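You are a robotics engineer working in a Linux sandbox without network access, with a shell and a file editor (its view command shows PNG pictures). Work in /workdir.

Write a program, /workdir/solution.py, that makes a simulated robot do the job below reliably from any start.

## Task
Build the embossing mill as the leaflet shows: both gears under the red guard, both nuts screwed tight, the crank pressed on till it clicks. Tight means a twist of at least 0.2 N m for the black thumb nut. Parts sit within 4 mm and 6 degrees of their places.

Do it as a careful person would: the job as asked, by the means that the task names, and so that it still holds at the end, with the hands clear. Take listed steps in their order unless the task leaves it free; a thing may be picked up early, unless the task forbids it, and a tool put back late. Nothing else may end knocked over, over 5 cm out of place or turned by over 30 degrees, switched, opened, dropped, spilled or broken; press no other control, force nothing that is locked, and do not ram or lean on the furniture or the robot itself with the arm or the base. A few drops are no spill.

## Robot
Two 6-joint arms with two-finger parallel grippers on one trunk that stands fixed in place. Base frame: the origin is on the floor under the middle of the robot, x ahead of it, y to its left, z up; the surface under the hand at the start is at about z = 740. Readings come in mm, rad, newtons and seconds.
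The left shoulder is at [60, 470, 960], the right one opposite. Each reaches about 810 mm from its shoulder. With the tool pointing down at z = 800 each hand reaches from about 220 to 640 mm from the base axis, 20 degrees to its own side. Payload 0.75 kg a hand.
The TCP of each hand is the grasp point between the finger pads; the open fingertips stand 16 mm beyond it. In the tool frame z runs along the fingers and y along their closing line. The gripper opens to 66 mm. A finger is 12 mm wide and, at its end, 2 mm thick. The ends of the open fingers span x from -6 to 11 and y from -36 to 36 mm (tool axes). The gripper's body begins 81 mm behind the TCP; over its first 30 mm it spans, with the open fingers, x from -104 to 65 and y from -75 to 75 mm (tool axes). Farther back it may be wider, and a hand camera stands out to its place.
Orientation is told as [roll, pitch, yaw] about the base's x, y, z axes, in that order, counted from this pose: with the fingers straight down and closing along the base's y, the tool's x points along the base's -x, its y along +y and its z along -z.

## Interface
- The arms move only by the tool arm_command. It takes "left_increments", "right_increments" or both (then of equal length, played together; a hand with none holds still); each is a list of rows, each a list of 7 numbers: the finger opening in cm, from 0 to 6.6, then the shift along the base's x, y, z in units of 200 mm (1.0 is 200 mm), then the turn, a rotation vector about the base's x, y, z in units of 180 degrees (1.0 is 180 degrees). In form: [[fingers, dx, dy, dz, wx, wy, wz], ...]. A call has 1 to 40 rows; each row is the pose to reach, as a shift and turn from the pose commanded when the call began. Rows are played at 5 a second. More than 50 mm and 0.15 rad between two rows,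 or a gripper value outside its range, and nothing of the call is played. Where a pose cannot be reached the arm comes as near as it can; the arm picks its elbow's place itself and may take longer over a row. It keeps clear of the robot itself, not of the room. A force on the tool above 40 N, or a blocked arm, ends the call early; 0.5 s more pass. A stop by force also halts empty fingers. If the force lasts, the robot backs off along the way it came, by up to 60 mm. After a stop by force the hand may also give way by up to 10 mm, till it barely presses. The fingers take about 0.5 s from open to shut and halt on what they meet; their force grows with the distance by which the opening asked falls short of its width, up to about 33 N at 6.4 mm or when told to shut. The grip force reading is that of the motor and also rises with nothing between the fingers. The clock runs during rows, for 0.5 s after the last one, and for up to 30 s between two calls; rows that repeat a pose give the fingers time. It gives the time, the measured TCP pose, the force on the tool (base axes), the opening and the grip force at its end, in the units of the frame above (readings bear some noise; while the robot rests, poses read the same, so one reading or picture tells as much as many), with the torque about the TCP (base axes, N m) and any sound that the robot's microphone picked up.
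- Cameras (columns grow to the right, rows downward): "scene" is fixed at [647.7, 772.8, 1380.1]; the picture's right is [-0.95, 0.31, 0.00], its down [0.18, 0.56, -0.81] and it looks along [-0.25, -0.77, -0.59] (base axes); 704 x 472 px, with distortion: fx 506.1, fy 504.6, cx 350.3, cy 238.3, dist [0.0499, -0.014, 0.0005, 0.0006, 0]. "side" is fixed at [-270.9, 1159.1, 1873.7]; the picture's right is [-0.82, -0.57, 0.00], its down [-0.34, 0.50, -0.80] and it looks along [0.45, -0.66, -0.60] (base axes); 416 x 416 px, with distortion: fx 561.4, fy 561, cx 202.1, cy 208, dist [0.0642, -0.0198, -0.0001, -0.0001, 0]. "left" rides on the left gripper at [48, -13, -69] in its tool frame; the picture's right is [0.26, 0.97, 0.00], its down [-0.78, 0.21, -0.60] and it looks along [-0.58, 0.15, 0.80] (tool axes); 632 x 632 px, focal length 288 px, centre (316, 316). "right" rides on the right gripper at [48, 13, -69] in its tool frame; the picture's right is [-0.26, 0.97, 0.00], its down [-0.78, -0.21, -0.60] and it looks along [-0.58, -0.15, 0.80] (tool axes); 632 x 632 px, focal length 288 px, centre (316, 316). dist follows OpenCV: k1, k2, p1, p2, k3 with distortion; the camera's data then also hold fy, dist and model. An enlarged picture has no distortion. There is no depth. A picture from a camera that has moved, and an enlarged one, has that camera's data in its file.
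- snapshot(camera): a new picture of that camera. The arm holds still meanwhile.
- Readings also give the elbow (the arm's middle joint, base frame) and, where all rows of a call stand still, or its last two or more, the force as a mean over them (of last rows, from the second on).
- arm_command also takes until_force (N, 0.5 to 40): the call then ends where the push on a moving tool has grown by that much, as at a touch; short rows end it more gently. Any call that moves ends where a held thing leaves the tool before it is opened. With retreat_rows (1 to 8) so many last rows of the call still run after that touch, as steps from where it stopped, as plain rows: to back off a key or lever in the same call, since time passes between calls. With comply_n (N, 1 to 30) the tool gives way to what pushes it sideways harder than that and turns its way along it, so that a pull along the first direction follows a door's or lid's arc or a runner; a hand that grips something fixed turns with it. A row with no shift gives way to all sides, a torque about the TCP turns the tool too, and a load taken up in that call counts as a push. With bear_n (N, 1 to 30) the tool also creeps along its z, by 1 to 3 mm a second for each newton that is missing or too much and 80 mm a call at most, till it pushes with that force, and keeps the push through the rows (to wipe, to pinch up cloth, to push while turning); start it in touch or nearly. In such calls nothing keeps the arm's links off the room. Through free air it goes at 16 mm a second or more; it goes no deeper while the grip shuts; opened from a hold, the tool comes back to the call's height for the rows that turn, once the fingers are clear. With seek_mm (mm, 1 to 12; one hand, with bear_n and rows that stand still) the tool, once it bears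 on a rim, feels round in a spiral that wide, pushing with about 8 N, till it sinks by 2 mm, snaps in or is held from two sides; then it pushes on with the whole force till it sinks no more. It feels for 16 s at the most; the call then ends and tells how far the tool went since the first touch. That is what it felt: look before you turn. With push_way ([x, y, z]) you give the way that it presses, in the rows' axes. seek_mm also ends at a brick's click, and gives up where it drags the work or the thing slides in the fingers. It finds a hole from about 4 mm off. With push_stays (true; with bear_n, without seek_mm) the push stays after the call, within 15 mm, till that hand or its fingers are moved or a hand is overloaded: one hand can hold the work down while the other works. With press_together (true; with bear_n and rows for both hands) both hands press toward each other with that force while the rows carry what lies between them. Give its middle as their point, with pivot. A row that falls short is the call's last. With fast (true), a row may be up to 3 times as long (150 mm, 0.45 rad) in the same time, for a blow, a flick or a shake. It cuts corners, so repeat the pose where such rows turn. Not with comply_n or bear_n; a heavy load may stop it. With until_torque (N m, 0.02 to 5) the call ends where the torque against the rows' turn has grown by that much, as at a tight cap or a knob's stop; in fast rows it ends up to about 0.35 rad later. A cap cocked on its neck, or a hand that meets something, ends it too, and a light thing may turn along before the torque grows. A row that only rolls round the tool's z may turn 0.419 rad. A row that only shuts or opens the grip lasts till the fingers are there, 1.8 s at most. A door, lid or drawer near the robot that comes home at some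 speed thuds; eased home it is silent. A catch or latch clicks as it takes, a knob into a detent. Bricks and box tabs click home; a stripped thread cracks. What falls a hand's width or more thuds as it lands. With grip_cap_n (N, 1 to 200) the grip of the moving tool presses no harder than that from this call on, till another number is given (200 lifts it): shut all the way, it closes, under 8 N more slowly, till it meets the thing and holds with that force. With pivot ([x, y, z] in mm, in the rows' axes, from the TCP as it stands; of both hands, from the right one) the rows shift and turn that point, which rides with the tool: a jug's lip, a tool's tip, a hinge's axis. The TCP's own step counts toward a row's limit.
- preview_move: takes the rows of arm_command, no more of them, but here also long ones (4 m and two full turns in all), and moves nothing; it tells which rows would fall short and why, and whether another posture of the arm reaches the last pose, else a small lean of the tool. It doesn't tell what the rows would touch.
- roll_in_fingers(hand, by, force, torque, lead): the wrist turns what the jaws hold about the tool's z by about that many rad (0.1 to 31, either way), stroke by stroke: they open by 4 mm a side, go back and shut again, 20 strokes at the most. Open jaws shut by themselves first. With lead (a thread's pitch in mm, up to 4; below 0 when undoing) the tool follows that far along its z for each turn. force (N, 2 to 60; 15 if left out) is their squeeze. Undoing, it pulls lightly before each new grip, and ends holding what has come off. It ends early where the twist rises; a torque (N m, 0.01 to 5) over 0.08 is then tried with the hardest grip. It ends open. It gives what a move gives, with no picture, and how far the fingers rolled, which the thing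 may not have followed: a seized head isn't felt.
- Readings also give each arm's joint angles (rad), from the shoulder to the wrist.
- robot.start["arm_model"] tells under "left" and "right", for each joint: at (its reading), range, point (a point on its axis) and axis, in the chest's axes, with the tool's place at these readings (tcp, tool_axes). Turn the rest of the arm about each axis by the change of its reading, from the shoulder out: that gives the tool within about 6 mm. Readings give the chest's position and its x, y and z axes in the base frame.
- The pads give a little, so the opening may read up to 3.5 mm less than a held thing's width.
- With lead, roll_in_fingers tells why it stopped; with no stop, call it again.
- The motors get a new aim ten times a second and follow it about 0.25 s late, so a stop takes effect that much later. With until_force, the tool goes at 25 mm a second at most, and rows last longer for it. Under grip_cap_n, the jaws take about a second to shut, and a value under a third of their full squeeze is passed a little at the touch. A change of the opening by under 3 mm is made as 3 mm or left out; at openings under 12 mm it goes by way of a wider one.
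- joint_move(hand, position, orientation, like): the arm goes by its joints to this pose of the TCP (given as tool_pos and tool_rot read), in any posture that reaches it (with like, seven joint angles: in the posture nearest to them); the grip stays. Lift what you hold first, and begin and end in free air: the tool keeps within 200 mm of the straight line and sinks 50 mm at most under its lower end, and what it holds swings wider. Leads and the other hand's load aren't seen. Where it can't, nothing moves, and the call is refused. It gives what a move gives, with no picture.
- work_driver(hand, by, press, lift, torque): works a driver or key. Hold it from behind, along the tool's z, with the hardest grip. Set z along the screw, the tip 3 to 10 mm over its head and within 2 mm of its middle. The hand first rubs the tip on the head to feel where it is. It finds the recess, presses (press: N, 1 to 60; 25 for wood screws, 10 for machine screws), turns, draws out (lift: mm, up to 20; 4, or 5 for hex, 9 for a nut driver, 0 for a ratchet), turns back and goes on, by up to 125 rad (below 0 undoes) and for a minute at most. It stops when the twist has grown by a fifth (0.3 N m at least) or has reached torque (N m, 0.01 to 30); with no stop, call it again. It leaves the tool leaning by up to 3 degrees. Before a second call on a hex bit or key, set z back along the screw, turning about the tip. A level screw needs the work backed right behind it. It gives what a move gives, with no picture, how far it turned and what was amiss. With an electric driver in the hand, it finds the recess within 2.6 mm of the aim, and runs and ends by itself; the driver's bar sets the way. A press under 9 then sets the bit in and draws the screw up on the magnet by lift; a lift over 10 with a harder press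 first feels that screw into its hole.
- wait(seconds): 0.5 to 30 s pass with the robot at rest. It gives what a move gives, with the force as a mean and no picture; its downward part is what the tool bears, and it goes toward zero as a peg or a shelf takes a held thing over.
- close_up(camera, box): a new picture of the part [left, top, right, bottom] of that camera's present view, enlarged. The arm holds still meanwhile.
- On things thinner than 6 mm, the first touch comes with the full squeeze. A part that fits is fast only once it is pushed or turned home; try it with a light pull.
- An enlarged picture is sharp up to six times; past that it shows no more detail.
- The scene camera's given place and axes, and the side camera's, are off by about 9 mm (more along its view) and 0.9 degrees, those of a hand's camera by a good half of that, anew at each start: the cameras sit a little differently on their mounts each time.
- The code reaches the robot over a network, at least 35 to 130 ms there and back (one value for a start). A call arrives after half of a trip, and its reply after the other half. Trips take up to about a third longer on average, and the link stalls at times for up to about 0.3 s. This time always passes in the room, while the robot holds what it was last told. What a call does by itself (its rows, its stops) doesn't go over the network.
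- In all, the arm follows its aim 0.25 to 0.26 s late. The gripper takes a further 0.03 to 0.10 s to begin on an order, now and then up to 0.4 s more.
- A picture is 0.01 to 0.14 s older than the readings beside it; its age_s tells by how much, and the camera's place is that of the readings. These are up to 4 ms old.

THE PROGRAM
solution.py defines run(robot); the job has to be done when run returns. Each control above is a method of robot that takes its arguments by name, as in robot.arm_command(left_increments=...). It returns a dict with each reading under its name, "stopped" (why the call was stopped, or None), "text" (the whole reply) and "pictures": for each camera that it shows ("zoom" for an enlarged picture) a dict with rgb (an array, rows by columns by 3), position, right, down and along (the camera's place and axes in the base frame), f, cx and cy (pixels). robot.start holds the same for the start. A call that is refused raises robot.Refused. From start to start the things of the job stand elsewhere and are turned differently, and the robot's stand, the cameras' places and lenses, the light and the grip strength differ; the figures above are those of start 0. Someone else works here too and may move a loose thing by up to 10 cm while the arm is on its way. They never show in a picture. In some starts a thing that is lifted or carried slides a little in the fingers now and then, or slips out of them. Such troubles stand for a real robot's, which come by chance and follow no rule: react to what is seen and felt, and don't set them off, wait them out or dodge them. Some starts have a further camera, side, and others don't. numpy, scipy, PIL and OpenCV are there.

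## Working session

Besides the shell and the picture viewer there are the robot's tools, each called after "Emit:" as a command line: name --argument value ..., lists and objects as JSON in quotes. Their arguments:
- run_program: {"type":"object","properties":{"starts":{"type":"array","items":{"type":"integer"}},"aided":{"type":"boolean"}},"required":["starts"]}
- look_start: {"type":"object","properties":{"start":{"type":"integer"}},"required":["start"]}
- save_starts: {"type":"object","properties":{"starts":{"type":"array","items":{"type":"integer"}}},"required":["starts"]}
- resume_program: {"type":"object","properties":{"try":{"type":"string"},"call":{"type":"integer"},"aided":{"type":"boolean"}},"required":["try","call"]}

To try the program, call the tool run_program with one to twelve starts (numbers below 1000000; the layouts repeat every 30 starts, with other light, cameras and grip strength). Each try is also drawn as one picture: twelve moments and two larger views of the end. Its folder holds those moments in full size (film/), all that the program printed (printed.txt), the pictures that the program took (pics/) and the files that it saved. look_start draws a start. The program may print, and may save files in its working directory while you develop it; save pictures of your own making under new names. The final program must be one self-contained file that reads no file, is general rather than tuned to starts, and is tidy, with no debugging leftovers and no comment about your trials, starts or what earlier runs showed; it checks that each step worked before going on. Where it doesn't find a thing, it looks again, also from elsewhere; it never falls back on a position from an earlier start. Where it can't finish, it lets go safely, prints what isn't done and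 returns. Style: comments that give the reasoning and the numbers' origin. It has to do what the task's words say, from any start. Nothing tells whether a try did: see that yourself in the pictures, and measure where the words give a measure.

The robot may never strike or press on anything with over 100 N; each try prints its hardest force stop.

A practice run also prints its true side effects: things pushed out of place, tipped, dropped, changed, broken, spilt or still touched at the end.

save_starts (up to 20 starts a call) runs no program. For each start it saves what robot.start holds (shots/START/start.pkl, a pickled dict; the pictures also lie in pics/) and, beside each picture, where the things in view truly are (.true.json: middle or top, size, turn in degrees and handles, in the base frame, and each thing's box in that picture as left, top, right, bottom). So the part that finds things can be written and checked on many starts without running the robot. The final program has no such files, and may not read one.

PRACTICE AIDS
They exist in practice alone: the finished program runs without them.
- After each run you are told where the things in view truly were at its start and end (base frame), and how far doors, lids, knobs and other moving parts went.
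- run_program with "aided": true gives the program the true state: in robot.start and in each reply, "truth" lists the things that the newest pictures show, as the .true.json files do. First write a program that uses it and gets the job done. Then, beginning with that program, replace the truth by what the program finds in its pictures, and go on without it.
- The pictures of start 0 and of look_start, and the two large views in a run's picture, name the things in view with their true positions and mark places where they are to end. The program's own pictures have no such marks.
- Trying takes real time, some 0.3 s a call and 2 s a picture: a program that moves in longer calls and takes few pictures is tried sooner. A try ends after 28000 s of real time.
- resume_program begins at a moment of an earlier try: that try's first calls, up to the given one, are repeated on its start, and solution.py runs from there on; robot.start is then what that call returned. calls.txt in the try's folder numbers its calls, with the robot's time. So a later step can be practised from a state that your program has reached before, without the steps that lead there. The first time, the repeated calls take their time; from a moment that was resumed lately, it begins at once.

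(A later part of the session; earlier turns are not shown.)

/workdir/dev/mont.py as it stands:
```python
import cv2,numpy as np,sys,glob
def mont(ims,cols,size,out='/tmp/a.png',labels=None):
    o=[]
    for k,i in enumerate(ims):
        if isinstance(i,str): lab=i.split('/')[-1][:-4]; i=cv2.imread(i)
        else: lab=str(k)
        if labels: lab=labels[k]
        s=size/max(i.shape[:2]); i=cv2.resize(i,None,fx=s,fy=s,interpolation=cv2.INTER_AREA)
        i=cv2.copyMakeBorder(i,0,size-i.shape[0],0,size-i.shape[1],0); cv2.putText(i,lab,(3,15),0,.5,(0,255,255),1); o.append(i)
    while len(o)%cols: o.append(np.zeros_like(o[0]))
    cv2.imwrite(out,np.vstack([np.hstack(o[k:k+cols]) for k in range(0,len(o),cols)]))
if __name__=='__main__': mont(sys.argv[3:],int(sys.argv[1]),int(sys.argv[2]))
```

```bash
cd /workdir; cat src/g_kinds.py src/h_room.py src/k_shoving.py
```

```text
# ----------------------------------------------------------------------------------------
# How each kind of part can be gripped, how it can lie, and where it belongs.
# ----------------------------------------------------------------------------------------

X, Y = np.eye(3)[:2]
FINGER_SKIN = {side: shape.skin for side, shape in FINGERS.items()}
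PALM_SKIN = PALM.skin[np.unique(np.floor(PALM.skin / 11), axis=0, return_index=True)[1]]
# The room that each point of the hand is to keep: none at the tips, 6 mm from the palm on.
HAND_SLACK = (0.06 * (TIP_Z - np.vstack([FINGER_SKIN[1], FINGER_SKIN[-1], PALM_SKIN])[:, 2]) - 1).clip(0, 6)


def hand_points(gap):
    return np.vstack([FINGER_SKIN[1] + Y * gap / 2, FINGER_SKIN[-1] - Y * gap / 2, PALM_SKIN])


def pinches(line, point, width, depth, cost=0.0, low=False, tip_x=TIP_X, sides=32):
    """Grips that close along `line` on `point`, the tips `depth` beyond it, from every side.

    On a `low` part, slanting grips go less deep, for a corner of the tips then hangs lower.
    """
    first = unit(np.cross(line, Y if abs(line[1]) < 1e-6 else X if abs(line[0]) < 1e-6 else UP))
    grips = []
    for k in range(sides):
        along = rot_exp(line * 2 * np.pi * k / sides) @ first
        tips = point + along * (depth - 5 * low * abs(np.sin(4 * np.pi * k / sides)))
        for y in (line, -line):
            R = np.c_[np.cross(y, along), y, along]
            grips.append((pose(tips - R @ (tip_x, 0, TIP_Z), R), width, cost))
    return grips


def across(axis, point, width, depth, lean, count):
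    """Grips across a round body, leaning along its axis by `lean` degrees at the most."""
    lines = [rot_exp(axis * np.pi * k / count) @ Y for k in range(count)]
    return [grip for line in lines for grip in pinches(line, point, width, depth)
            if abs(grip[0][:3, 2] @ axis) <= np.sin(lean * DEG)]


def spins(axis, count):
    return [rot_exp(axis * 2 * np.pi * k / count) for k in range(count)]


def leaning(axis, side, degrees):
    """The way down in the frame of a part that has toppled about `axis`."""
    return rot_exp(axis * side * degrees * DEG) @ -UP


class Kind:
    """grips: tool poses in the part's frame; turns: those that leave it looking the same;
    rests: the ways down in which it can lie; stands: those in which it can be put down."""

    def __init__(self, name, weight, grips, turns, rests, stands):
        self.name, self.shape, self.weight = name, SHAPES[name], weight
        self.turns, self.rests, self.stands = turns, rests, stands
        # Turned end for end these have the same outline, and from some sides the same look.
        self.flip = pose(self.shape.middle, rot_x(np.pi)) @ pose(-self.shape.middle) if name in ('guard', 'bronze', 'white') else None
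        self.leans = (0, 18, 36) if self.shape.radius < 30 else (0, 12)
        # The scores of a fit that is believable, and of one that can be trusted by itself.
        # Shiny round parts show their edges less well than the others.
        self.least, self.clear = (0.35, 0.43) if name in ('steel', 'brass', 'crank') else (0.42, 0.55)
        grips = [(G, width, cost) for G, width, cost in grips
                 if self.shape.distance(apply(G, hand_points(width + 4))).min() > 0.8]
        self.grips = np.array([G for G, _, _ in grips])
        self.widths = np.array([width for _, width, _ in grips])
        self.costs = np.array([cost for _, _, cost in grips])

    def apart(self, A, B):
        """How far any corner moves from one pose to the other, turns that don't show left out."""
        corners = apply(A, self.shape.corners)
        return min(np.linalg.norm(apply(B @ pose(R=R), self.shape.corners) - corners, axis=1).max() for R in self.turns)

    def angle(self, A, B):
        """The turn from one pose to the other; for a round part, that of its axis."""
        R = A[:3, :3].T @ B[:3, :3]
        if len(self.turns) > 4:
            axis = unit(rot_log(self.turns[1]))
            return np.arccos(np.clip(axis @ R @ axis, -1, 1))
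        return min(norm(rot_log(R @ turn)) for turn in self.turns)

    def resting(self, down, heading=0.0, at=(0, 0, 0)):
        """Its pose when it lies on a level face at `at`, with the middle over that point."""
        other = X if abs(down[0]) < 0.7 else Y
        x = unit(other - down * (other @ down))
        R = rot_z(heading) @ np.array([x, np.cross(x, down), -down])
        offset = -R @ self.shape.middle
        offset[2] = (self.shape.corners @ down).max()
        return pose(offset + at, R)


def bearing(name, weight, heights, turns, rests):
    """Held by the flanges' faces for fitting; in other ways only to be fetched or turned over."""
    grips = [g for z in heights for g in pinches(X, UP * z, 20.8, 1.0, low=name == 'bronze')]
    grips += [g for z in heights[:1] for g in pinches(Y, UP * z, 30.0, 5.0, 0.5, low=True)]
    grips += [g for y in (-10, 10) for g in pinches(UP, Y * y, 2 * SHAPES[name].high[2], 3.0, 0.8, low=True)]
    return Kind(name, weight, grips, turns, rests, rests)


def roller(name, weight, balance):
    return Kind(name, weight, across(X, X * balance, 30.0, 7.0, 35, 12), spins(X, 24), [-UP], [])


def guard():
    grips = [g for z, cost in ((88, 0.0), (78, 0.3)) for g in pinches(Y, np.array([-2.0, 0, z]), 50.0, 3.0, cost)]
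    grips += [g for z, cost in ((52, 0.3), (30, 0.5), (12, 0.7)) for g in pinches(Y, np.array([-2.0, 0, z]), 50.0, 3.0, cost)]
    grips += [g for y in (-19, 19) for z in (60, 80) for g in pinches(X, np.array([0.0, y, z]), 18.8, 3.0, 0.5)]
    return Kind('guard', 0.4, grips, [np.eye(3)], [-UP, -X, X, Y, UP], [-UP, -X, X])


def feed_table():
    grips = [g for y, cost in ((0, 0.0), (-10, 0.1), (10, 0.1), (-16, 0.3), (16, 0.3))
             for g in pinches(X, np.array([0, y, 56.4]), 58.0, 4.5, cost)]
    grips += [g for x in (0, -12, 12) for g in pinches(Y, np.array([x, 0, 56.4]), 44.0, 4.5, 0.1)]
    grips += pinches(Y, UP * 35, 13.5, 3.0, 0.2) + pinches(X, UP * 35, 23.3, 3.0, 0.2)
    grips += [g for x, y in ((-21, 0), (21, 0), (0, -15), (0, 15), (-21, -14), (21, -14), (-21, 14), (21, 14))
              for g in pinches(UP, np.array([x, y, 56.4]), 7.2, 3.0, 0.4)]
    # Toppled, it lies on an edge of its top and the end of its stem.
    lying = [leaning(axis, side, degrees) for side in (1, -1) for axis, degrees in ((X, 73.9), (Y, 71.8))]
    return Kind('table', 1.0, grips, spins(UP, 2), [-UP, *lying[:2], UP], [-UP, *lying])


def nut():
    """Its axis is kept on the tool's, so that the wrist can turn it."""
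    grips = [g for k in range(6) for g in pinches(rot_z(k * np.pi / 6) @ Y, UP * 0, 25.6, 2.5, low=True)]
    return Kind('nut', 0.2, grips, spins(UP, 12), [-UP, UP, X], [-UP, X])


KINDS = {kind.name: kind for kind in (
    Kind('base', 0.0, [g for x in (-POST_X, POST_X) for g in pinches(Y, np.array([x, 0, 42]), 47.8, 0.0)]
         + [g for x in (-POST_X, POST_X) for y in (-17.7, 17.7) for g in pinches(X, np.array([x, y, 30]), 13.4, 0.0, 0.3)],
         [np.eye(3)], [-UP], []),
    bearing('bronze', 0.5, (-3.0,), spins(UP, 2), [-UP, X, Y, UP]),
    bearing('spacer', 0.2, (5.5, -5.5), spins(UP, 2) + [rot_x(np.pi), rot_y(np.pi)], [-UP, X, Y]),
    bearing('white', 0.1, (2.0,), spins(UP, 2), [-UP, X, Y, UP]),
    roller('steel', 4.0, -6.0),
    roller('brass', 4.0, -4.0),
    Kind('plate', 1.0, [g for x in (0, -15, 15, -28, 28) for depth in (4.0, 2.0)
                        for g in pinches(Y, X * x, 50.0, depth, (x / 30) ** 2 + 0.2 * (4 - depth), low=depth < 4)],
         spins(UP, 2), [-UP], [-UP]),
    nut(), guard(), feed_table(),
    Kind('crank', 0.6, across(X, X * 7.0, 20.0, 6.0, 35, 12), spins(X, 24), [Y, -Y], [Y, -Y]),
)}


class Seat:
    """A part's place in the mill. It goes in against `way`, and can first touch `rise` out,
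    where it has to be lined up within `play`.

    It is let go `early` where the fingers would otherwise meet the roller below. A part with a
    `foot` (half its size along x and y) stands in a socket, and is brought in from outside.
    A part that has to be made fast can sit anywhere within its `run` along that way.
    """

    def __init__(self, kind, position, rise, play=1.0, way=UP, early=0.0, foot=None, run=(0, 0)):
        self.kind, self.T = KINDS[kind], pose(position)
        self.rise, self.play, self.way, self.early, self.foot, self.run = rise, play, way, early, foot, run
        self.outward = unit(np.multiply(position, (1, 1, 0))) * (foot is not None)
        self.outset = way * (rise + 25) + 30 * self.outward
        self.sides = [np.cross(UP, self.outward) * s for s in (1, -1)]
        self.thing, self.done = None, False

    def corner(self, side):
        """An outer corner of the seated part's foot."""
        return self.T[:3, 3] + np.r_[self.foot, 0] * (self.outward + side)

    def leaning(self, side, share=1.0, inward=0.0, height=0.0):
        """The move from the seat that leans the part onto an outer corner of its foot, by this
        `share` of the full lean, with that corner so far within and above the socket's own."""
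        foot, corner = np.r_[self.foot, 0], self.corner(side)
        # Beyond 13 degrees the foot would be wider than the socket.
        turn = sum(np.cross(UP, way) * min(2 / abs(foot @ way), 13 * DEG) * part
                   for way, part in ((self.outward, share), (side, share ** 2)))
        within = inward * self.outward + max(inward, 1.25 * inward) * side       # the long side has more room
        return pose(corner + UP * (self.rise + height) - within, rot_exp(turn)) @ pose(-corner)


def leaflet():
    """The leaflet's steps 2 to 11. The heights are the slot's floor plus the bearings below."""
    ends = (POST_X, -POST_X)
    steel, brass = SLOT_FLOOR + 14, SLOT_FLOOR + 45
    plate = POST_TOP + 8
    return ([Seat('bronze', (x, 0, steel - 7), POST_TOP - SLOT_FLOOR) for x in ends]
            + [Seat('steel', (0, 0, steel), POST_TOP - steel + 6)]
            + [Seat('spacer', (x, 0, steel + 15.5), POST_TOP - steel) for x in ends]
            + [Seat('brass', (0, 0, brass), POST_TOP - brass + 6)]
            + [Seat('white', (x, 0, brass + 9), POST_TOP - brass, early=7.0) for x in ends]
            + [Seat('plate', (0, 0, POST_TOP + 4), STUD_TOP - POST_TOP)]
            + [Seat('nut', (x, np.sign(x) * STUD_Y, plate + 7), STUD_TOP - plate, 0.7, run=(0, 8)) for x in ends]
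            + [Seat('guard', (-66.35, 0, SOCKET_FLOOR), DECK_Z - SOCKET_FLOOR, foot=(9.4, 25.0))]
            + [Seat('table', (0, y, SOCKET_FLOOR), DECK_Z - SOCKET_FLOOR, foot=(11.6, 6.75))
               for y in (49.95, -49.95)]
            + [Seat('crank', (61, 0, brass), 12.0, 0.6, way=X, run=(-8, 4))])
# ----------------------------------------------------------------------------------------
# The room: where things are, and how the hands keep clear of them.
# ----------------------------------------------------------------------------------------

STAND_X, STAND_Z = 175.0, 845.0     # the robot's own stand juts out over the table this far
BACK_X, WALL_Y = 820.0, -600.0      # beyond these stand the leaflet's top and the walls
SHELF = (390.0, 535.0, 1125.0)      # the near upper corner of the shelf unit left of the table
MAT_Z, HOLDER_Z = TABLE_Z + 8, TABLE_Z + 22
STAND = Shape([box((40, STAND_X), (-250, 250), (TABLE_Z, STAND_Z))], (), 100.0)
FAR = 20.0                          # clearances above this are all the same to us


class Thing:
    """A part or a fixture; `cov` is how well its pose is known."""

    def __init__(self, shape, T, kind=None, cov=None):
        self.shape, self.T, self.kind, self.cov = shape, T, kind, cov
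        self.fitted = None          # its pose in the mill's frame, once it is in the mill
        self.origin = T             # where it was last picked up
        self.lost = False           # it was not seen where it should be
        self.balked = []            # the ways in which it did not follow a shove
        self.failed = []            # the hand's turns in grips of it that came to nothing

    def centre(self):
        return apply(self.T, self.shape.middle)

    def corners(self):
        return apply(self.T, self.shape.corners)


def furniture_clearance(P):
    x, y, z = P[..., 0], P[..., 1], P[..., 2]
    return np.minimum.reduce([z - TABLE_Z, BACK_X - x, y - WALL_Y, np.maximum(x - STAND_X, z - STAND_Z),
                              np.maximum.reduce([SHELF[0] - x, SHELF[1] - y, z - SHELF[2]])])


def on_table(points, things):
    """Which points are well within the table, whose left end lies about 200 mm beyond the mats."""
    y = np.vstack([thing.corners() for thing in things if not thing.kind] + [STAND.corners])[:, 1]
    return (points[..., 1] < y.max() + 130) & (points[..., 1] > y.min())


def clearance(points, slack, things):
    """The least room between these points (less each one's slack) and the things or furniture."""
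    least = min((furniture_clearance(points) - slack).min(), FAR)
    low, high = points.min(0) - FAR, points.max(0) + FAR
    for thing in things:
        centre, shape = thing.centre(), thing.shape
        if norm(centre - centre.clip(low, high)) < shape.radius:
            P = apply(inv(thing.T), points)
            near = (np.maximum(shape.low - P, P - shape.high).max(1) < least + slack)
            if near.any():
                least = min(least, (shape.distance(P[near]) - slack[near]).min())
    return float(least)


def hand_clearance(T, gap, things):
    return clearance(apply(T, hand_points(gap)), HAND_SLACK, things)


def arm_clearance(arm, q, things):
    """Of the hand, the forearm (35 mm thick each way) and what the hand holds."""
    T = arm.tool(q)
    elbow, wrist = arm.frames(q)[2][2:4]
    points = [apply(T, hand_points(arm.gap)), np.linspace(elbow, wrist, 12)]
    if arm.held:
        points.append(apply(T @ arm.hold, arm.held.shape.skin))
    slack = np.r_[HAND_SLACK, [35.0] * 12, np.zeros(len(points[-1]) if arm.held else 0)]
    return clearance(np.vstack(points), slack, [thing for thing in things if thing is not arm.held])


def raised(q, angle):
    """The shoulder lifts the hand, and the wrist keeps it level as far as its range goes."""
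    return q + np.array([0, -angle, 0, 0, min(angle * np.cos(q[3]), max(2.05 - q[4], 0)), 0])


def climb(arm, q, top):
    """Readings that take the hand up to this height: straight up at first, if it reaches, and
    then by the shoulder, which gives about 450 mm for each radian."""
    T = arm.tool(q)
    above = arm.solve(shifted(T, UP * min(top - T[2, 3], 70)))
    stops = [above] if above[2] > 0.4 and above[4] < 2.1 and abs(above - q).max() < 0.6 else [q]
    return stops + [raised(stops[0], (top - arm.tool(stops[0])[2, 3]) / 450)]


def ways(arm, goal):
    """Series of joint readings that lead to `goal`, the shorter ones first."""
    yield [goal]
    for inward, rise in itertools.product((False, True), (40, 90, 160, 230)):
        top = max(arm.tool()[2, 3], arm.tool(goal)[2, 3]) + rise
        up, down = climb(arm, arm.q, top), climb(arm, goal, top)[::-1]
        # A wrist that turns sweeps wide, and has the most room over the middle of the table.
        waist = max(arm.q[0], goal[0], 0.6)
        yield up + [np.r_[waist, q[1:]] for q in (up[-1], down[0]) if inward] + down + [goal]


def route(arm, goal, things):
    """The shortest way to `goal` that keeps clear, or else the clearest. Near its ends it need
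    not be much clearer than they are."""
    ends = [(q, arm_clearance(arm, q, things)) for q in (arm.q, goal)]
    least, clearest = FAR - 10, None
    for stops in ways(arm, goal):
        short = 0.0
        for q in np.vstack([np.linspace(a, b, int(4 * arm.row_size(a, b)) + 2)[1:] for a, b in zip([arm.q] + stops, stops)]):
            needed = min(FAR - 2, *(room - 1 + 10 * max(arm.row_size(q, end) - 1.5, 0) for end, room in ends))
            short = max(short, needed - arm_clearance(arm, q, things))
            if short > least:
                break
        if short < least - 1 or short == 0:
            least, clearest = short, stops
        if least < 1.5:
            break
    if least > 0: note('   NARROW', least, [room for _, room in ends])
    if not clearest:
        raise Setback('there is no clear way')
    return clearest


CELL, CORNER, CELLS = 2.0, np.array([100.0, -650.0]), (400, 650)     # a grid over the table
GROUND_POINTS = np.insert(np.indices(CELLS).transpose(1, 2, 0) * CELL + CORNER, 2, MAT_Z, 2)


def ground_mask(groups):
    """The cells within the outline of any of these groups of points, seen from above."""
    mask = np.zeros(CELLS, np.uint8)
    for points in groups:
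        cells = ((points[:, 1::-1] - CORNER[::-1]) / CELL).round().astype(np.int32)
        cv2.fillConvexPoly(mask, cv2.convexHull(cells), 1)
    return mask > 0


def at_cells(grid, points):
    cells = ((points[..., :2] - CORNER) / CELL).round().astype(int).clip(0, np.array(CELLS) - 1)
    return grid[cells[..., 0], cells[..., 1]]


class Ground:
    """How far each point of the table is from the nearest of these things."""

    def __init__(self, things):
        free = ~ground_mask(thing.corners() for thing in things)
        self.distances = cv2.distanceTransform(free.astype(np.uint8), cv2.DIST_L2, 5) * CELL

    def room(self, points):
        return at_cells(self.distances, points)
# ----------------------------------------------------------------------------------------
# A part may lie so that no grip reaches it. The shut fingertips can still bear on its top, from
# any side, and shove it nearer: they grip better than the table does. Their push far outweighs
# the part, so the friction centres right under them, and it follows them without turning.
# ----------------------------------------------------------------------------------------

SHOVE_N = 8.0


class Shove:
    """The tool's pose as it bears on the part, and its move from there."""

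    def __init__(self, cost, arm, start, move):
        self.cost, self.arm, self.start, self.move = cost, arm, start, move

    def meets(self, thing, other):
        """Whether the hand or the shoved thing would come nearer to the other than to the table."""
        points = np.vstack([apply(self.start, hand_points(0)), apply(thing.T, thing.shape.skin) + 6 * UP])
        points = np.vstack([points + self.move * t for t in (0, 0.5, 1)])
        return clearance(points, np.zeros(len(points)), [other]) < clearance(points, np.zeros(len(points)), [])


def bearing_points(thing):
    """A few points of its top that lie 8 mm, or else 4, within a face that is about level."""
    low, high = thing.corners().min(0) - 4, thing.corners().max(0) + 4
    cells = np.mgrid[low[0]:high[0]:2, low[1]:high[1]:2, low[2]:high[2]:0.5].transpose(1, 2, 3, 0)
    inside = np.array([thing.shape.distance(apply(inv(thing.T), row.reshape(-1, 3))) < 0 for row in cells])
    tops = cells[:, :, 0].copy()
    tops[..., 2] = heights = (cells[..., 2] * inside.reshape(cells.shape[:3])).max(2)
    for mm in (8, 4):
        rise = cv2.morphologyEx(heights, cv2.MORPH_GRADIENT, np.ones((mm + 1, mm + 1)))
        points = tops[(rise < mm + 0.6) & (heights > 0)]
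        if len(points):
            outer = points[(points[:, :2] @ circle(1.0, sides=6).T).argmax(0)]
            return np.vstack([outer, points[np.linalg.norm(points - points.mean(0), axis=1).argmin()]])
    return []


def overreach(arm, tools, shifts):
    """For each shift, by how many mm the best of these poses is too far with the shoulder at its stop."""
    tools = tools[-tools[:, 2, 2] > np.cos(58 * DEG)]
    wrists = tools[:, :3, 3] - HAND_LENGTH * tools[:, :3, 2] - arm.shoulder + shifts[..., None, :]
    elbow = rot_y(arm.high[1] - 0.1) @ UPPER_ARM
    span = np.hypot(np.hypot(wrists[..., 0], wrists[..., 1]) - elbow[0], wrists[..., 2] - elbow[2])
    return span.min(-1, initial=FOREARM + 200) - FOREARM


def slides(arms, thing, things):
    """The straight moves that the part is free to make, those first that lead on to easy reach."""
    points = apply(thing.T, thing.shape.skin[::4])
    shifts = np.insert(np.indices((61, 61)).transpose(1, 2, 0) * 6.0 - 180, 2, 0, 2)
    # A mat's edge stops it, unless it lies partly on that mat already; even then it climbs badly.
    under = [other for other in things if not other.kind and (Ground([other]).room(points) == 0).mean() > 0.2]
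    ground, mats = Ground([other for other in things if other not in under]), Ground(under)
    crowded = np.array([(6 - ground.room(row[:, None] + points)).clip(0, None).sum(1) for row in shifts])
    borne = np.array([(mats.room(row[:, None] + points) == 0).mean(1) for row in shifts])
    distance = np.min([np.linalg.norm(thing.centre() + shifts - arm.shoulder, axis=2) for arm in arms], 0)
    free = (crowded <= crowded[30, 30] * 1.1) & (distance < distance[30, 30] + 15) & on_table(thing.centre() + shifts, things)
    short = np.min([[overreach(arm, thing.T @ thing.kind.grips, row) for row in shifts] for arm in arms], 0)
    here = best = np.where(free, short.clip(-60, None) / 6 + distance / 15, np.inf)
    for _ in range(50):         # the best that can be had from each place on, at 1 for 100 mm of way
        best = np.where(free, np.minimum(best, cv2.erode(best, np.ones((3, 3))) + 0.06), np.inf)
    moves = []
    for way in circle(1.0, sides=36):
        doubt, climb = sum(3 * np.exp(4 * (way @ other[:2] - 1)) for other in thing.balked), 0.0
        for cells in range(1, 24):
            at = tuple((30 + cells * way).round().astype(int))
            if not free[at]:
                break
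            climb = max(climb, borne[at] - borne[30, 30])
            moves += [(best[at] + here[at] / 10 + doubt + 3 * climb, shifts[at])] if cells % 4 == 3 else []
    return [move for _, move in sorted(moves, key=lambda pair: pair[0])]


def plan_shove(arms, thing, things):
    """The most promising shove that a hand can make, or None."""
    others, hands = [other for other in things if other is not thing], []
    for arm in arms:
        heading = np.arctan2(*(thing.centre() - arm.shoulder)[1::-1])
        turns = [rot_z(heading + side) @ rot_y(-tilt) @ rot_z(roll * np.pi / 2) @ DOWN
                 for tilt, side, roll in itertools.product((0.2, 0.5, 0.7, 0.83, 0.95), (-0.4, 0, 0.4), range(4))]
        tools = np.reshape([by_the_tips(point + R @ (np.sign(R[2].round(2)) * (4.5, 1, 0)), R)      # on their lower edge
                            for point in bearing_points(thing) for R in turns], (-1, 4, 4))
        hands += [(cost, arm, T) for cost, T in zip(lifting(arm, tools), tools)
                  if cost < np.inf and hand_clearance(shifted(T, UP * 5), 0, others + [thing]) > 3]
    hands = sorted(hands, key=lambda hand: hand[0])[:30]
    for move in slides(arms, thing, others)[:60]:
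        for cost, arm, T in hands:
            if (lifting(arm, shifted(T, move)[None])[0] < cost + 1.5
                    and all(hand_clearance(shifted(T, d + UP * 4), 0, others) > 3 for d in (UP * 40, move / 3, move * 2 / 3, move))):
                return Shove(REGRIP + cost, arm, T, move)
    return None
```

```bash
cd /workdir; cat dev/ti1.py; cat dev/x_tip.py; cat dev/x_full.py; python3 dev/ti1.py runs/036_* | cut -c1-220 | head -120
```

```text
import sys,re
for r in sys.argv[1:]:
    L=open(r+'/log.txt').read().split('\n'); plan=gap=''; last=None
    for l in L:
        if ' PLAN ' in l: plan=l.split()[2][0]+' '+l.split()[4][0]+' '+l[l.rindex('['):].split()[-2]
        if re.match(r'\d+ gap',l): gap=l.split()[-1]; last=None
        if re.match(r'\d+ side',l):
            if last is None: print(); print(r[-3:],l.split()[0],plan,gap,l[l.index('['):l.index(']')+1].replace('.0','').replace(' ',''),end=': ')
            last=1
        if re.match(r'\d+ +low ',l): print('/'.join(f'{float(a):.0f}' for a in re.findall(r'-?\d+\.\d+',l)),end=' ')
        if 'TIPPED' in l:
            a=re.findall(r'-?\d+\.\d+',l); print(f'T({float(a[0]):.0f},{float(a[1]):.0f},{float(a[3]):.0f})',end=' ')
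        if 'STOOD' in l: print('OK |',end=' ')
print()
_tip=Fitting.tip_in
def tip_again(s):
    for k in range(3):
        _tip(s)
        if k<2 and s.seat.kind.name=='table' or k<1:
            s.go(s.seat.rise+2,s.seat.rise+10); s.measure('OUT')
        else: return
Fitting.tip_in=tip_again
def assemble(s):
    for seat in s.seats:
        if seat.kind.name in('plate','nut','brass','steel'):
            t=Thing(seat.kind.shape,s.base.T@seat.T,seat.kind,spread(1,1)); t.fitted=seat.T; s.things.append(t)
    for seat in s.seats:
        if seat.foot:
            s.persist(lambda: s.fill(seat),14); checkpoint(s,seat.kind.name)
Job.assemble=assemble
import os,pickle,sys,time,json,traceback,resource
np.set_printoptions(suppress=True,linewidth=250,precision=1,floatmode='fixed')
START=int(os.getcwd().split('start')[-1].split('_')[0]); LOG=open('log.txt','w'); os.makedirs('fit',exist_ok=True)
class Counted:
    calls=0; clock=0
    def __init__(s,robot): s.r=robot; s.start=robot.start; s.Refused=robot.Refused
    def __getattr__(s,k):
        f=getattr(s.r,k)
        def g(**kw):
            Counted.calls+=1; r=f(**kw); Counted.last=r; Counted.clock=r.get('clock',Counted.clock)
            if k not in('snapshot','close_up'):
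                t=said(r)
                if t: note('    SAID',k,t[:300])
            return r
        return g
NSHOW=[0]; SURVEYS={}
def note(*a,show=None,trace=False,survey=None):
    tag=''
    if show and show[2] is not None:
        view,shape,T=show; img=np.ascontiguousarray(view.rgb[:,:,::-1]); _,_,uv,n=outline(shape,T,view,view.fingers())
        for p,b in zip(uv,n):
            t=np.array([b[1],-b[0]])*2; cv2.line(img,tuple(np.round((p-t)*16).astype(int)),tuple(np.round((p+t)*16).astype(int)),(0,255,0),1,cv2.LINE_AA,4)
        NSHOW[0]+=1; tag=f'#{NSHOW[0]}'; cv2.imwrite(f'fit/{NSHOW[0]:03d}.jpg',img,[cv2.IMWRITE_JPEG_QUALITY,80])
    if trace: tag=' @'+'>'.join(f.name for f in traceback.extract_tb(sys.exc_info()[2])[1:] if f.name!='<lambda>')
    if survey: tag=f'cpu {time.process_time():.0f}'
    print(f'{Counted.calls}',*[round(float(x),2) if isinstance(x,(float,np.floating)) else x for x in a],tag,file=LOG,flush=True)
def said(r): return ' | '.join(l for l in r['text'].split('\n') if l.strip() and not l.startswith(('left_','right_','chest','clock','left j','right j','stops so far'))).strip()
class Saver(pickle.Pickler):
    def persistent_id(s,o):
        if isinstance(o,Counted): return 'robot'
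        if isinstance(o,Kind): return 'kind '+o.name
        if isinstance(o,Shape):
            for k,v in SHAPES.items():
                if v is o: return 'shape '+k
        if isinstance(o,type) and o.__name__ in globals() and globals()[o.__name__] is o: return 'class '+o.__name__
def checkpoint(job,name):
    Saver(open(f'ck_{Counted.calls}.pkl','wb')).dump(job); note('CHECKPOINT',name,Counted.clock,'cpu',round(time.process_time()),'MB',resource.getrusage(resource.RUSAGE_SELF).ru_maxrss//1024)
def restore(robot,path):
    class L(pickle.Unpickler):
        def persistent_load(s,p): return robot if p=='robot' else {'kind':KINDS,'shape':SHAPES,'class':globals()}[p.split()[0]][p.split()[1]]
    Counted.calls=int(path.split('ck_')[1][:-4]); return L(open(path,'rb')).load()
_View=View.__init__; VLOG=open('views.txt','w')
def _logged(s,arm,data):
    _View(s,arm,data); print(json.dumps(dict(c=Counted.calls,arm=arm.name,q=list(s.q),gap=s.gap,f=s.f,centre=list(s.centre),errors=list(arm.errors),mount=arm.mount.tolist())),file=VLOG,flush=True)
View.__init__=_logged
_run=run
def run(robot):
    robot=Counted(robot)
    try:
        if robot.start.get('clock',1)==0:
            pickle.dump({k:v for k,v in robot.start.items()},open('start.pkl','wb')); _run(robot)
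        else:
            path=json.load(open('/workdir/dev/resume.json'))[str(START)]; job=restore(robot,path)
            robot.start=pickle.load(open(os.path.dirname(path)+'/start.pkl','rb')); pickle.dump(robot.start,open('start.pkl','wb'))
            try:
                if job.busy: job.busy.rest()
                if not job.seats[0].thing: job.persist(job.slide_base,24); checkpoint(job,'dragged')
                job.assemble(); print('built')
            except Setback as e: print('Stopped',e)
            finally: job.leave()
    except Exception:
        note('EXC',traceback.format_exc()[-1200:]); print('EXC')
    note('END',Counted.clock,'cpu',round(time.process_time()))

180 225 g l 0.0 50.0 [0-10]: -5/-5/-4 0/-0/-4 T(-0,-0,-7) OK | -3/-3/-4 0/-0/-4 T(-0,-0,-6) OK | 
180 263 t l 50.0 58.0 [-100]: -6/-4/-3 -2/4/1 -6/-3/-2 -1/3/-2 T(1,2,0) -6/-3/-3 -2/-1/-2 -0/-0/-2 T(0,-0,-2) -6/-5/-1 -6/-5/-3 -0/3/-2 T(2,-1,-0) -6/-2/-3 -0/-1/-3 T(-0,4,-4) 
180 327 t l 50.0 58.0 [-100]: -6/-4/-3 -0/-0/-2 T(-0,-1,-5) OK | -5/-4/-3 -3/-1/-2 1/4/-1 -5/-5/-3 0/0/-2 T(2,2,0) -4/-4/-3 -0/-1/-2 T(-0,-1,-6) OK | -5/-3/-2 -2/1/-1 2/4/-2 T(1,3,0) -5/-4/-3 -1/-1/-2 T(-0,-1,-5) OK | 
180 408 t l -50.0 58.0 [-1-00]: -6/-4/-3 0/-1/-4 T(0,2,-7) OK | -3/-4/-3 5/2/-1 -5/-3/-3 -0/-1/-2 T(0,1,-5) OK | -4/-4/-3 -0/-1/-3 T(0,1,-5) OK | 
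183 250 g l 0.0 50.0 [0-10]: -5/-5/-4 -0/-0/-4 T(0,-0,-7) OK | -6/-4/-4 0/-0/-4 T(-0,-0,-7) OK | 
183 303 t l 50.0 58.0 [-100]: -6/-3/-3 -0/4/-2 T(1,6,1) -5/-3/-3 -0/-0/-2 T(-0,2,-6) OK | -6/-5/-2 2/4/-1 T(2,5,1) -6/-3/-3 -1/-1/-3 T(-0,4,1) -5/-3/-3 -0/1/-2 T(1,5,1) -6/-6/-3 -0/-0/-2 T(0,0,-0) -6/-2/-4 -0/-1/-4 T(1,5
183 393 t l 50.0 58.0 [-100]: -5/-3/-3 -2/-1/-4 -0/-1/-4 T(-1,2,-5) OK | -6/-4/-3 -2/3/-1 3/3/-0 -5/-2/-4 -0/-1/-4 T(-1,1,-7) OK | -7/-4/-3 -0/-1/-3 T(-0,-0,-6) OK | 
183 467 t l -50.0 58.0 [10-0]: -4/-5/-2 5/3/-0 -4/-4/-3 1/-0/-1 T(5,-1,-1) -4/-4/-3 4/3/-1 -4/-6/-2 4/4/-1 -4/-2/-3 5/0/-1 
183 519 t l -50.0 58.0 [10-0]: -3/-3/-3 5/5/-1 -6/-4/-2 1/-0/-2 T(5,-1,-0) -5/-3/-2 3/0/-1 -4/-6/-2 3/5/-0 -6/-2/-4 -0/-1/-3 T(1,1,-4) OK | -6/-3/-3 4/0/-1 -5/-3/-3 1/-1/-2 T(4,-1,-1) -5/-5/-2 1/-0/-2 T(4,-0,-1) -4/-7/-2
183 617 t l -50.0 58.0 [10-0]: -4/-4/-2 4/4/-1 -4/-5/-2 1/-0/-1 T(4,-0,-1) -3/-4/-3 -0/-1/-3 T(-0,1,-4) OK | -3/-3/-3 -0/-1/-2 T(-0,1,-5) OK | -5/-4/-3 3/0/-1 -3/-3/-3 -0/-1/-3 T(-0,1,-4) OK | 
184 311 g l 0.0 50.0 [-01-0]: -4/-4/-4 0/-2/-4 T(1,0,-6) OK | -5/-2/-4 0/-1/-4 T(1,0,-5) OK | 
190 232 g l 0.0 50.0 [0-10]: -5/-6/-4 0/-0/-4 T(-0,-0,-6) OK | -4/-4/-4 0/-0/-4 T(-0,-0,-6) OK | 
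190 284 t l 50.0 58.0 [-100]: -6/-3/-3 -1/-0/-2 T(-0,0,-5) OK | -7/-3/-3 -0/-1/-3 T(-1,1,-6) OK | -5/-1/-2 -0/0/-2 T(1,4,1) -5/-1/-2 -1/-1/-2 T(-0,0,-5) OK | 
190 378 t l -50.0 58.0 [10-0]: -4/-3/-3 -0/-1/-2 T(-0,1,-6) OK | -4/-2/-2 2/1/-1 -3/-4/-3 4/1/-1 -4/-3/-3 -0/-0/-3 T(-0,1,-5) OK | -4/-4/-2 1/0/-1 T(6,-0,-0) -4/-3/-3 -0/-1/-2 T(-0,1,-6) OK | 
191 334 g l 0.0 50.0 [-01-0]: -4/-4/-4 0/-1/-3 T(1,0,-5) OK | -5/-4/-4 0/-1/-4 T(1,-0,-7) OK | 
191 375 t l 50.0 58.0 [-100]: -3/-5/-3 -1/-1/-4 T(-1,0,-7) OK | -6/-3/1 -6/-2/-3 -1/-0/-3 T(-0,-0,-8) OK | -6/-4/-3 -0/-1/-3 T(-0,-0,-9) OK | 
191 494 t l -50.0 58.0 [-1-00]: -5/-4/-3 0/-0/-4 T(0,2,-5) OK | -3/-5/-3 0/-0/-3 T(-1,2,-5) OK | -5/-4/-4 0/-1/-4 T(-1,2,-6) OK | 
192 231 g l 0.0 50.0 [0-10]: -6/-4/-4 -1/-0/-4 T(-0,-0,-7) OK | -6/-4/-4 -1/-1/-4 T(0,-0,-8) OK | 
192 304 t l 50.0 58.0 [-100]: -6/-2/-4 -0/-1/-3 T(-0,-24,-9) -4/-3/-4 2/3/-5 T(-1,2,-6) OK | -4/-4/-4 4/3/-9 T(-1,2,-7) OK | -4/-3/-4 0/2/-4 T(-0,1,-6) OK | 
192 413 t l -50.0 58.0 [10-0]: -3/-5/-4 4/1/-1 -4/-5/-4 -0/-1/-2 T(-0,2,-7) OK | -5/-5/-3 1/-0/-1 T(6,0,-1) -4/-5/-2 3/2/-1 -5/-4/-4 1/0/-1 T(6,-1,-1) -5/-6/-3 1/0/-1 -3/-2/-1 4/3/-0 
192 490 t l -50.0 58.0 [10-0]: -4/-4/-3 4/1/-1 -4/-4/-3 4/2/-0 -5/-4/-4 2/1/-1 -5/-7/-3 2/1/-1 -4/-1/-3 2/2/-1 
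192 543 t l -50.0 58.0 [10-0]: -6/-4/-3 0/-0/-2 T(5,0,-1) -5/-5/-3 -0/-1/-2 T(-1,2,-5) OK | -5/-5/-3 -0/-1/-2 T(4,0,-1) -4/-4/-3 -0/-1/-2 T(-1,1,-5) OK | -5/-5/-4 -0/-1/-2 T(-0,2,-6) OK | 
193 201 g l 0.0 50.0 [0-10]: -7/-4/-3 -0/-2/-5 -0/-2/-5 -0/-1/-5 T(1,-0,-7) OK | -6/-4/-4 -2/-1/-4 0/-2/-5 0/-2/-4 0/-1/-3 T(1,0,-3) -5/-3/-4 -2/-1/-3 0/-1/-2 T(2,0,-1) -6/-2/-4 -0/-1/-3 T(1,-0,-6) OK | 
193 268 t l 50.0 58.0 [-100]: -5/-6/-3 -1/-2/-5 -2/-2/-7 -2/-2/-7 -2/-2/-7 T(-0,1,1) -5/-4/-1 -5/-5/-2 -1/-1/-4 T(1,2,5) -5/-4/-3 -1/-1/-5 T(0,0,-0) -5/-6/-2 -2/-0/-2 -0/1/-2 T(1,2,2) -5/-1/-3 1/4/-2 T(1,6,1) 
193 343 t l 50.0 58.0 [-100]: -5/-4/-3 -1/-2/-5 -2/-2/-6 -2/-2/-6 -2/-2/-6 T(-0,-1,-5) OK | -7/-3/-2 -0/1/-2 T(-2,5,1) -5/-4/-2 0/1/-1 T(-0,0,-3) OK | -4/-2/-3 -0/-0/-2 T(0,0,-6) OK | 
193 415 t l -50.0 58.0 [10-0]: -6/-4/-3 -0/-1/-2 T(0,1,-6) OK | -4/-4/-3 3/1/-1 -6/-4/-3 4/3/-1 -4/-4/-3 -0/-1/-2 T(0,1,-5) OK | -3/-4/-3 -0/-1/-2 T(0,1,-6) OK | 
194 249 g l 0.0 50.0 [-01-0]: -5/-4/-4 -1/-1/-4 T(1,0,-8) OK | -5/-4/-4 -0/-1/-4 T(1,-1,-5) OK | 
194 325 t r 50.0 58.0 [1-0-0]: -4/-3/-3 -1/-1/-3 T(-0,-0,-4) OK | -5/-3/-2 2/5/1 -4/-3/-3 1/5/-0 -5/-3/-3 1/3/-1 T(1,5,-1) -5/-5/-1 2/2/-1 -6/-0/-1 1/4/1 
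194 395 t r 50.0 58.0 [1-0-0]: -6/-4/-3 -1/-0/-4 T(-0,-0,-6) OK | -6/-4/-3 -1/-1/-4 T(0,2,-5) OK | -5/-4/-2 -1/-1/-4 T(-0,7,0) -4/-4/-3 -0/3/-1 T(-0,6,0) -5/-4/-3 -2/-0/-2 -1/1/-2 T(0,2,-2) -5/-6/-2 1/4/-1 -6/-2/-3 -1/0/
194 486 t r 50.0 58.0 [1-0-0]: -5/-3/-2 -1/-1/-4 T(-0,-0,-5) OK | -6/-2/-0 -7/-1/-1 0/4/-1 T(-1,5,-0) -5/-4/-1 1/1/-1 T(0,5,0) -4/-4/-2 -3/3/-1 3/4/-1 -5/-7/-1 -6/-6/-2 -0/2/-1 T(-0,4,0) -5/-1/-4 -1/-1/-4 T(0,2,-7) OK | 
194 607 t l -50.0 58.0 [-1-00]: -4/-5/-3 0/-1/-3 T(-1,1,-7) OK | -5/-2/-4 0/-2/-4 T(-0,1,-5) OK | -5/-3/-3 0/-1/-3 T(-1,1,-5) OK | 
205 219 g l 0.0 50.0 [0-10]: -4/-4/-4 -2/-0/-4 0/-0/-4 T(0,-0,-6) OK | -4/-3/-4 0/-1/-4 T(-0,-0,-5) OK | 
205 264 t l 50.0 58.0 [-100]: -4/-4/-3 -1/-1/-2 T(-0,-1,-7) OK | -5/-4/-3 1/1/-1 T(-1,2,1) -4/-4/-2 1/2/0 -5/-4/-2 2/1/-1 T(1,4,0) -6/-7/-2 -1/0/-2 T(-0,-1,-6) OK | -5/-4/-3 -0/0/-2 T(-0,-1,-9) OK | 
205 377 t r -50.0 58.0 [10-0]: -6/-3/-3 1/-0/-3 T(-0,2,-5) OK | -5/-6/-3 1/-3/-4 1/-4/-3 2/-3/-1 2/1/-2 T(1,-2,-0) -4/-4/-4 1/-0/-3 T(-0,2,-6) OK | -4/-5/-4 1/-1/-4 T(-0,2,-5) OK | 
```

```bash
cd /workdir; awk '$1>=296 && $1<=372' runs/036_start192/log.txt | cut -c1-170 | grep -v "corner\|local" | head -90; ls runs/036_start192
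```

```text
296 see table 0.64 161 [ 1.6 -0.2  0.6] [-0.2 -1.3  0.1] [400.3 300.3 737.5] #93
297 settle [ 0.7 -0.9  2.8] [-0.3 -0.5 -0.1] [-1.2  9.2 -2.7 -0.2  3.7  0.8]  
298 settle [0.4 0.2 0.3] [-0.1 -0.1  0.3] [ 1.8  1.2 -0.7 -2.2  1.7 -2.2]  
299 gap 57.2 58.0 
301 held 0.67 10 [ 1.6  0.4 -0.0] [ 0.2 -0.1 -0.3] 57.2 #94
302 travel [-0.5 -1.0  1.1] [-1.8 -0.4  4.6  0.4 -3.1 -1.3]  
303 held 0.67 0 [ 0.2 -0.8 -0.6] [ 0.5 -0.2  0.3] 57.2 #95
304 base 0.78 141 #96
304 room 0.16 0.96 
304 side [-1.0  0.0  0.0] 0.42 inf 
306 held 0.74 0 [-0.0  0.1  0.0] [-0.1 -0.1 -0.0] 57.2 #97
306   LEANED [ 4.6 -2.2  0.0] over entry 7.28 left 19.18 [-13.4  -9.7  -0.1] [-8.1  9.6 -3.6] 
308 held 0.74 0 [-0.0 -0.1  0.0] [ 0.1 -0.0  0.0] 57.2 #99
308   HOOK [ 5.8 -1.6  0.0] over entry -0.34 left 11.56 [-13.0  -9.8  -0.3] [ 6.8 -7.2 -1.1] 
308      low [-6.1 -1.9 -3.8] 
310 held 0.75 0 [-0.4  0.2 -0.0] [-0.2 -0.4 -0.1] 57.2 #101
310   HOOK [-0.3 -0.4  0.0] over entry 0.55 left 12.45 [-13.9  -9.6  -0.3] [-12.6  10.6  -3.1] 
310      low [-0.1 -0.8 -3.0] 
312 held 0.73 10 [-24.1  -0.1   3.6] [ -0.0 -21.4  -0.2] 57.2 #103
312   TIPPED [ -0.5 -24.1   0.0] over entry -9.46 left 2.44 [-25.3  -0.9  -0.4] [-4.7  2.6 -3.6] 
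314 held 0.73 0 [-0.2 -0.5  0.1] [ 0.0 -0.0 -0.0] 57.2 #105
314   LEANED [ 1.2 -4.8  0.0] over entry 5.89 left 17.79 [-13.5  -9.1  -0.1] [ 0.3 -1.7 -2.3] 
316 held 0.73 0 [-0.0  0.2  0.0] [-0.2 -0.0 -0.1] 57.2 #107
316   LEANED [ 4.0 -3.7  0.0] over entry 8.26 left 20.16 [-13.1 -10.2  -0.1] [ 1.8 -4.1 -3.1] 
318 held 0.74 0 [0.0 0.0 0.0] [-0.0  0.0 -0.0] 57.2 #109
318   HOOK [ 3.6 -2.9  0.0] over entry -0.42 left 11.48 [-13.0  -9.7  -0.1] [-2.0  3.7 -3.7] 
318      low [-3.9 -3.3 -3.9] 
320 held 0.72 0 [-0.1  0.0  0.1] [-0.0 -0.0  0.0] 57.2 #111
320   HOOK [-1.8  3.2  0.0] over entry -1.21 left 10.69 [-13.0  -9.9   0.1] [-3.4  2.6 -3.4] 
320      low [ 1.6  2.8 -4.7] 
322 held 0.69 0 [0.0 0.2 0.0] [-0.2  0.0 -0.1] 57.2 #113
322   TIPPED [-1.1  2.3  0.0] over entry -5.76 left 6.14 [-4.2 -1.1  0.1] [-5.4  8.0 -3.2] 
324 held 0.64 0 [ 0.0 -0.1  0.0] [0.1 0.0 0.0] 57.2 #115
324   STOOD [0.6 3.6 0.0] over entry -11.25 left 0.65 [ 0.3 -0.2  0.3] [  8.3 -13.5   0.2] 
326 held 0.54 0 [ 0.0 -0.8 -0.1] [ 0.5 -0.1  0.5] 57.2 #117
326   OUT [-0.2 -0.2  0.0] over entry 12.66 left 24.56 [0.3 0.4 0.0] [ 2.3 -4.3 -1.3] 
326 side [-1.0  0.0  0.0] 0.12 1.2 
328 held 0.74 0 [-0.1  0.6  0.0] [-0.3  0.0 -0.5] 57.2 #119
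328   LEANED [ 4.7 -2.5  0.0] over entry 9.2 left 21.1 [-13.1  -9.8   0.2] [ 1.2 -1.0 -1.5] 
330 held 0.74 0 [0.0 0.1 0.0] [-0.1  0.0 -0.1] 57.2 #121
330   HOOK [ 3.7 -3.9  0.0] over entry -1.03 left 10.87 [-13.2  -9.7  -0.0] [-1.6  2.9 -3.8] 
330      low [-4.0 -4.3 -4.5] 
332 held 0.73 0 [-0.0  0.1  0.1] [-0.1  0.0 -0.0] 57.2 #123
332   HOOK [-4.0  3.2  0.0] over entry -5.59 left 6.31 [-13.3  -9.7   0.0] [ 6.5 -6.4 -3.4] 
332      low [ 3.7  2.8 -9.1] 
334 held 0.69 0 [-0.0  0.1 -0.0] [-0.1 -0.0 -0.0] 57.2 #125
334   TIPPED [-1.1  2.4  0.0] over entry -7.16 left 4.74 [-4.0 -1.2  0.0] [ 1.1 -1.6 -2.3] 
336 held 0.65 0 [ 0.0 -0.3  0.0] [0.2 0.0 0.1] 57.2 #127
336   STOOD [1.2 2.5 0.0] over entry -10.65 left 1.25 [ 0.2 -0.5  0.4] [ 0.6 -1.6 -2.6] 
338 held 0.57 0 [ 0.0 -0.0  0.0] [0.0 0.0 0.1] 57.2 #129
338   OUT [ 0.4 -0.0  0.0] over entry 12.08 left 23.98 [ 0.3 -0.5 -0.2] [-6.2  9.1 -2.6] 
338 side [-1.0  0.0  0.0] 0.12 1.3 
340 held 0.74 0 [-0.0  0.2 -0.1] [-0.0 -0.1 -0.1] 57.2 #131
340   LEANED [ 3.1 -4.5  0.0] over entry 7.52 left 19.42 [-13.7  -9.2   0.2] [-3.8  4.9 -5.5] 
342 held 0.73 0 [-0.0  0.0  0.0] [-0.0 -0.0 -0.0] 57.2 #133
342   LEANED [ 4.8 -3.9  0.0] over entry 8.87 left 20.77 [-12.8 -10.0   0.1] [ 7.6 -9.1 -0.7] 
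344 held 0.74 0 [-0.0 -0.1  0.0] [ 0.0 -0.0  0.0] 57.2 #135
344   HOOK [ 3.5 -3.0  0.0] over entry -0.19 left 11.71 [-13.1  -9.6  -0.2] [ 1.4 -1.4 -2.7] 
344      low [-3.8 -3.4 -3.6] 
346 held 0.74 0 [-0.0  0.1  0.1] [-0.1  0.0 -0.0] 57.2 #137
346   HOOK [-0.8  2.0  0.0] over entry -0.98 left 10.92 [-13.2 -10.0  -0.2] [-3.6  4.8 -4.9] 
346      low [ 0.5  1.6 -4.5] 
348 held 0.7 0 [-0.0  0.2  0.0] [-0.1 -0.0 -0.0] 57.2 #139
348   TIPPED [-0.4  1.3  0.0] over entry -6.48 left 5.42 [-4.1 -1.3 -0.2] [  6.4 -11.9  -2.2] 
350 held 0.64 0 [ 0.0 -0.5  0.0] [0.3 0.0 0.1] 57.2 #141
350   STOOD [-1.0  3.3  0.0] over entry -11.04 left 0.86 [ 0.4 -0.4  0.3] [ 5.2 -4.1 -3.0] 
353 base 0.75 144 #143
354 see table 0.5 107 [-0.5  0.4 -4.9] [ 0.6 -3.0  0.1] [379.4  27.9 739.9] #144
354 SITS [-0.4 -0.5 -2.4] 3.06 
354 CHECKPOINT table 567.6 cpu 144 MB 231 
354 PLAN table 4.4 left SHOVE [772.0 279.5 750.0] [  0.0 138.0   0.0] 
354    NARROW 0.32 [3.597039222717285, 20.0] 
355 travel [-0.0  1.3 -2.8] [ 0.7 -2.5 -4.0  5.0  4.5 -1.9]  
356 see table 0.54 252 [-3.8  0.6  1.5] [ 0.0 -0.3 -0.3] [739.7 275.5 743.2] #145
357 travel [-0.1  1.6  1.3] [  0.9   4.9  -5.0  11.4  -0.6 -13.3]  
359 settle [2.1 0.2 0.7] [ 0.2 -0.1 -0.1] [  1.0  -8.0  19.1   0.0 -10.8   3.9]  
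360 pressed [-1.2  0.1  4.9] [ 2.6 -1.4  5.7] 
362 see table 0.72 101 [-1.1 -0.8  3.8] [-1.0  0.3 -2.4] [740.8 291.5 747.0] #146
362 shoved [ 0.0 15.0  0.0] [ 1.5 15.6  4.2] [12.3 -5.4  4.5] 5.73 
364 see table 0.75 115 [ 1.7 -1.4  0.0] [ 0.1  0.0 -2.3] [742.3 324.2 747.1] #147
364 shoved [ 0.0 50.0  0.0] [ 2.0 49.1  3.8] [14.2 -5.1  4.1] 4.99 
366 see table 0.69 99 [ 1.2 -0.8  0.7] [ 0.3  0.3 -7.9] [742.6 360.6 747.8] #148
366 shoved [ 0.0 85.0  0.0] [ 1.8 85.4  3.4] [-5.1 -2.1  5.7] 10.83 
368 travel [ 0.1  0.8 -3.6] [ 1.9 -8.5  6.2 -3.0 -4.8  5.8]  
369 see table 0.52 279 [ 3.0 -0.5 -4.7] [ 0.8  1.1 -0.2] [745.6 360.1 743.1] #149
369 PLAN table 9.31 left False [774.5 358.1 750.6] [411.0 326.6 746.5] 
370 travel [ 0.0 -0.2  0.4] [ 0.8  1.4 -2.3 -8.3  4.2 11.4]  
371 see table 0.6 215 [-2.6  0.7  4.5] [-0.7 -0.0  0.1] [742.9 360.8 747.6] #150
calls.txt
ck_215.pkl
ck_259.pkl
ck_354.pkl
ck_597.pkl
ck_91.pkl
film
film.png
fit
log.txt
pics
printed.txt
solution.py
start.pkl
views.txt
```

```bash
cd /workdir; python3 dev/mont.py 3 520 runs/036_start192/fit/{101,103,113,115,141,144}.jpg
```

```text
(no output)
```

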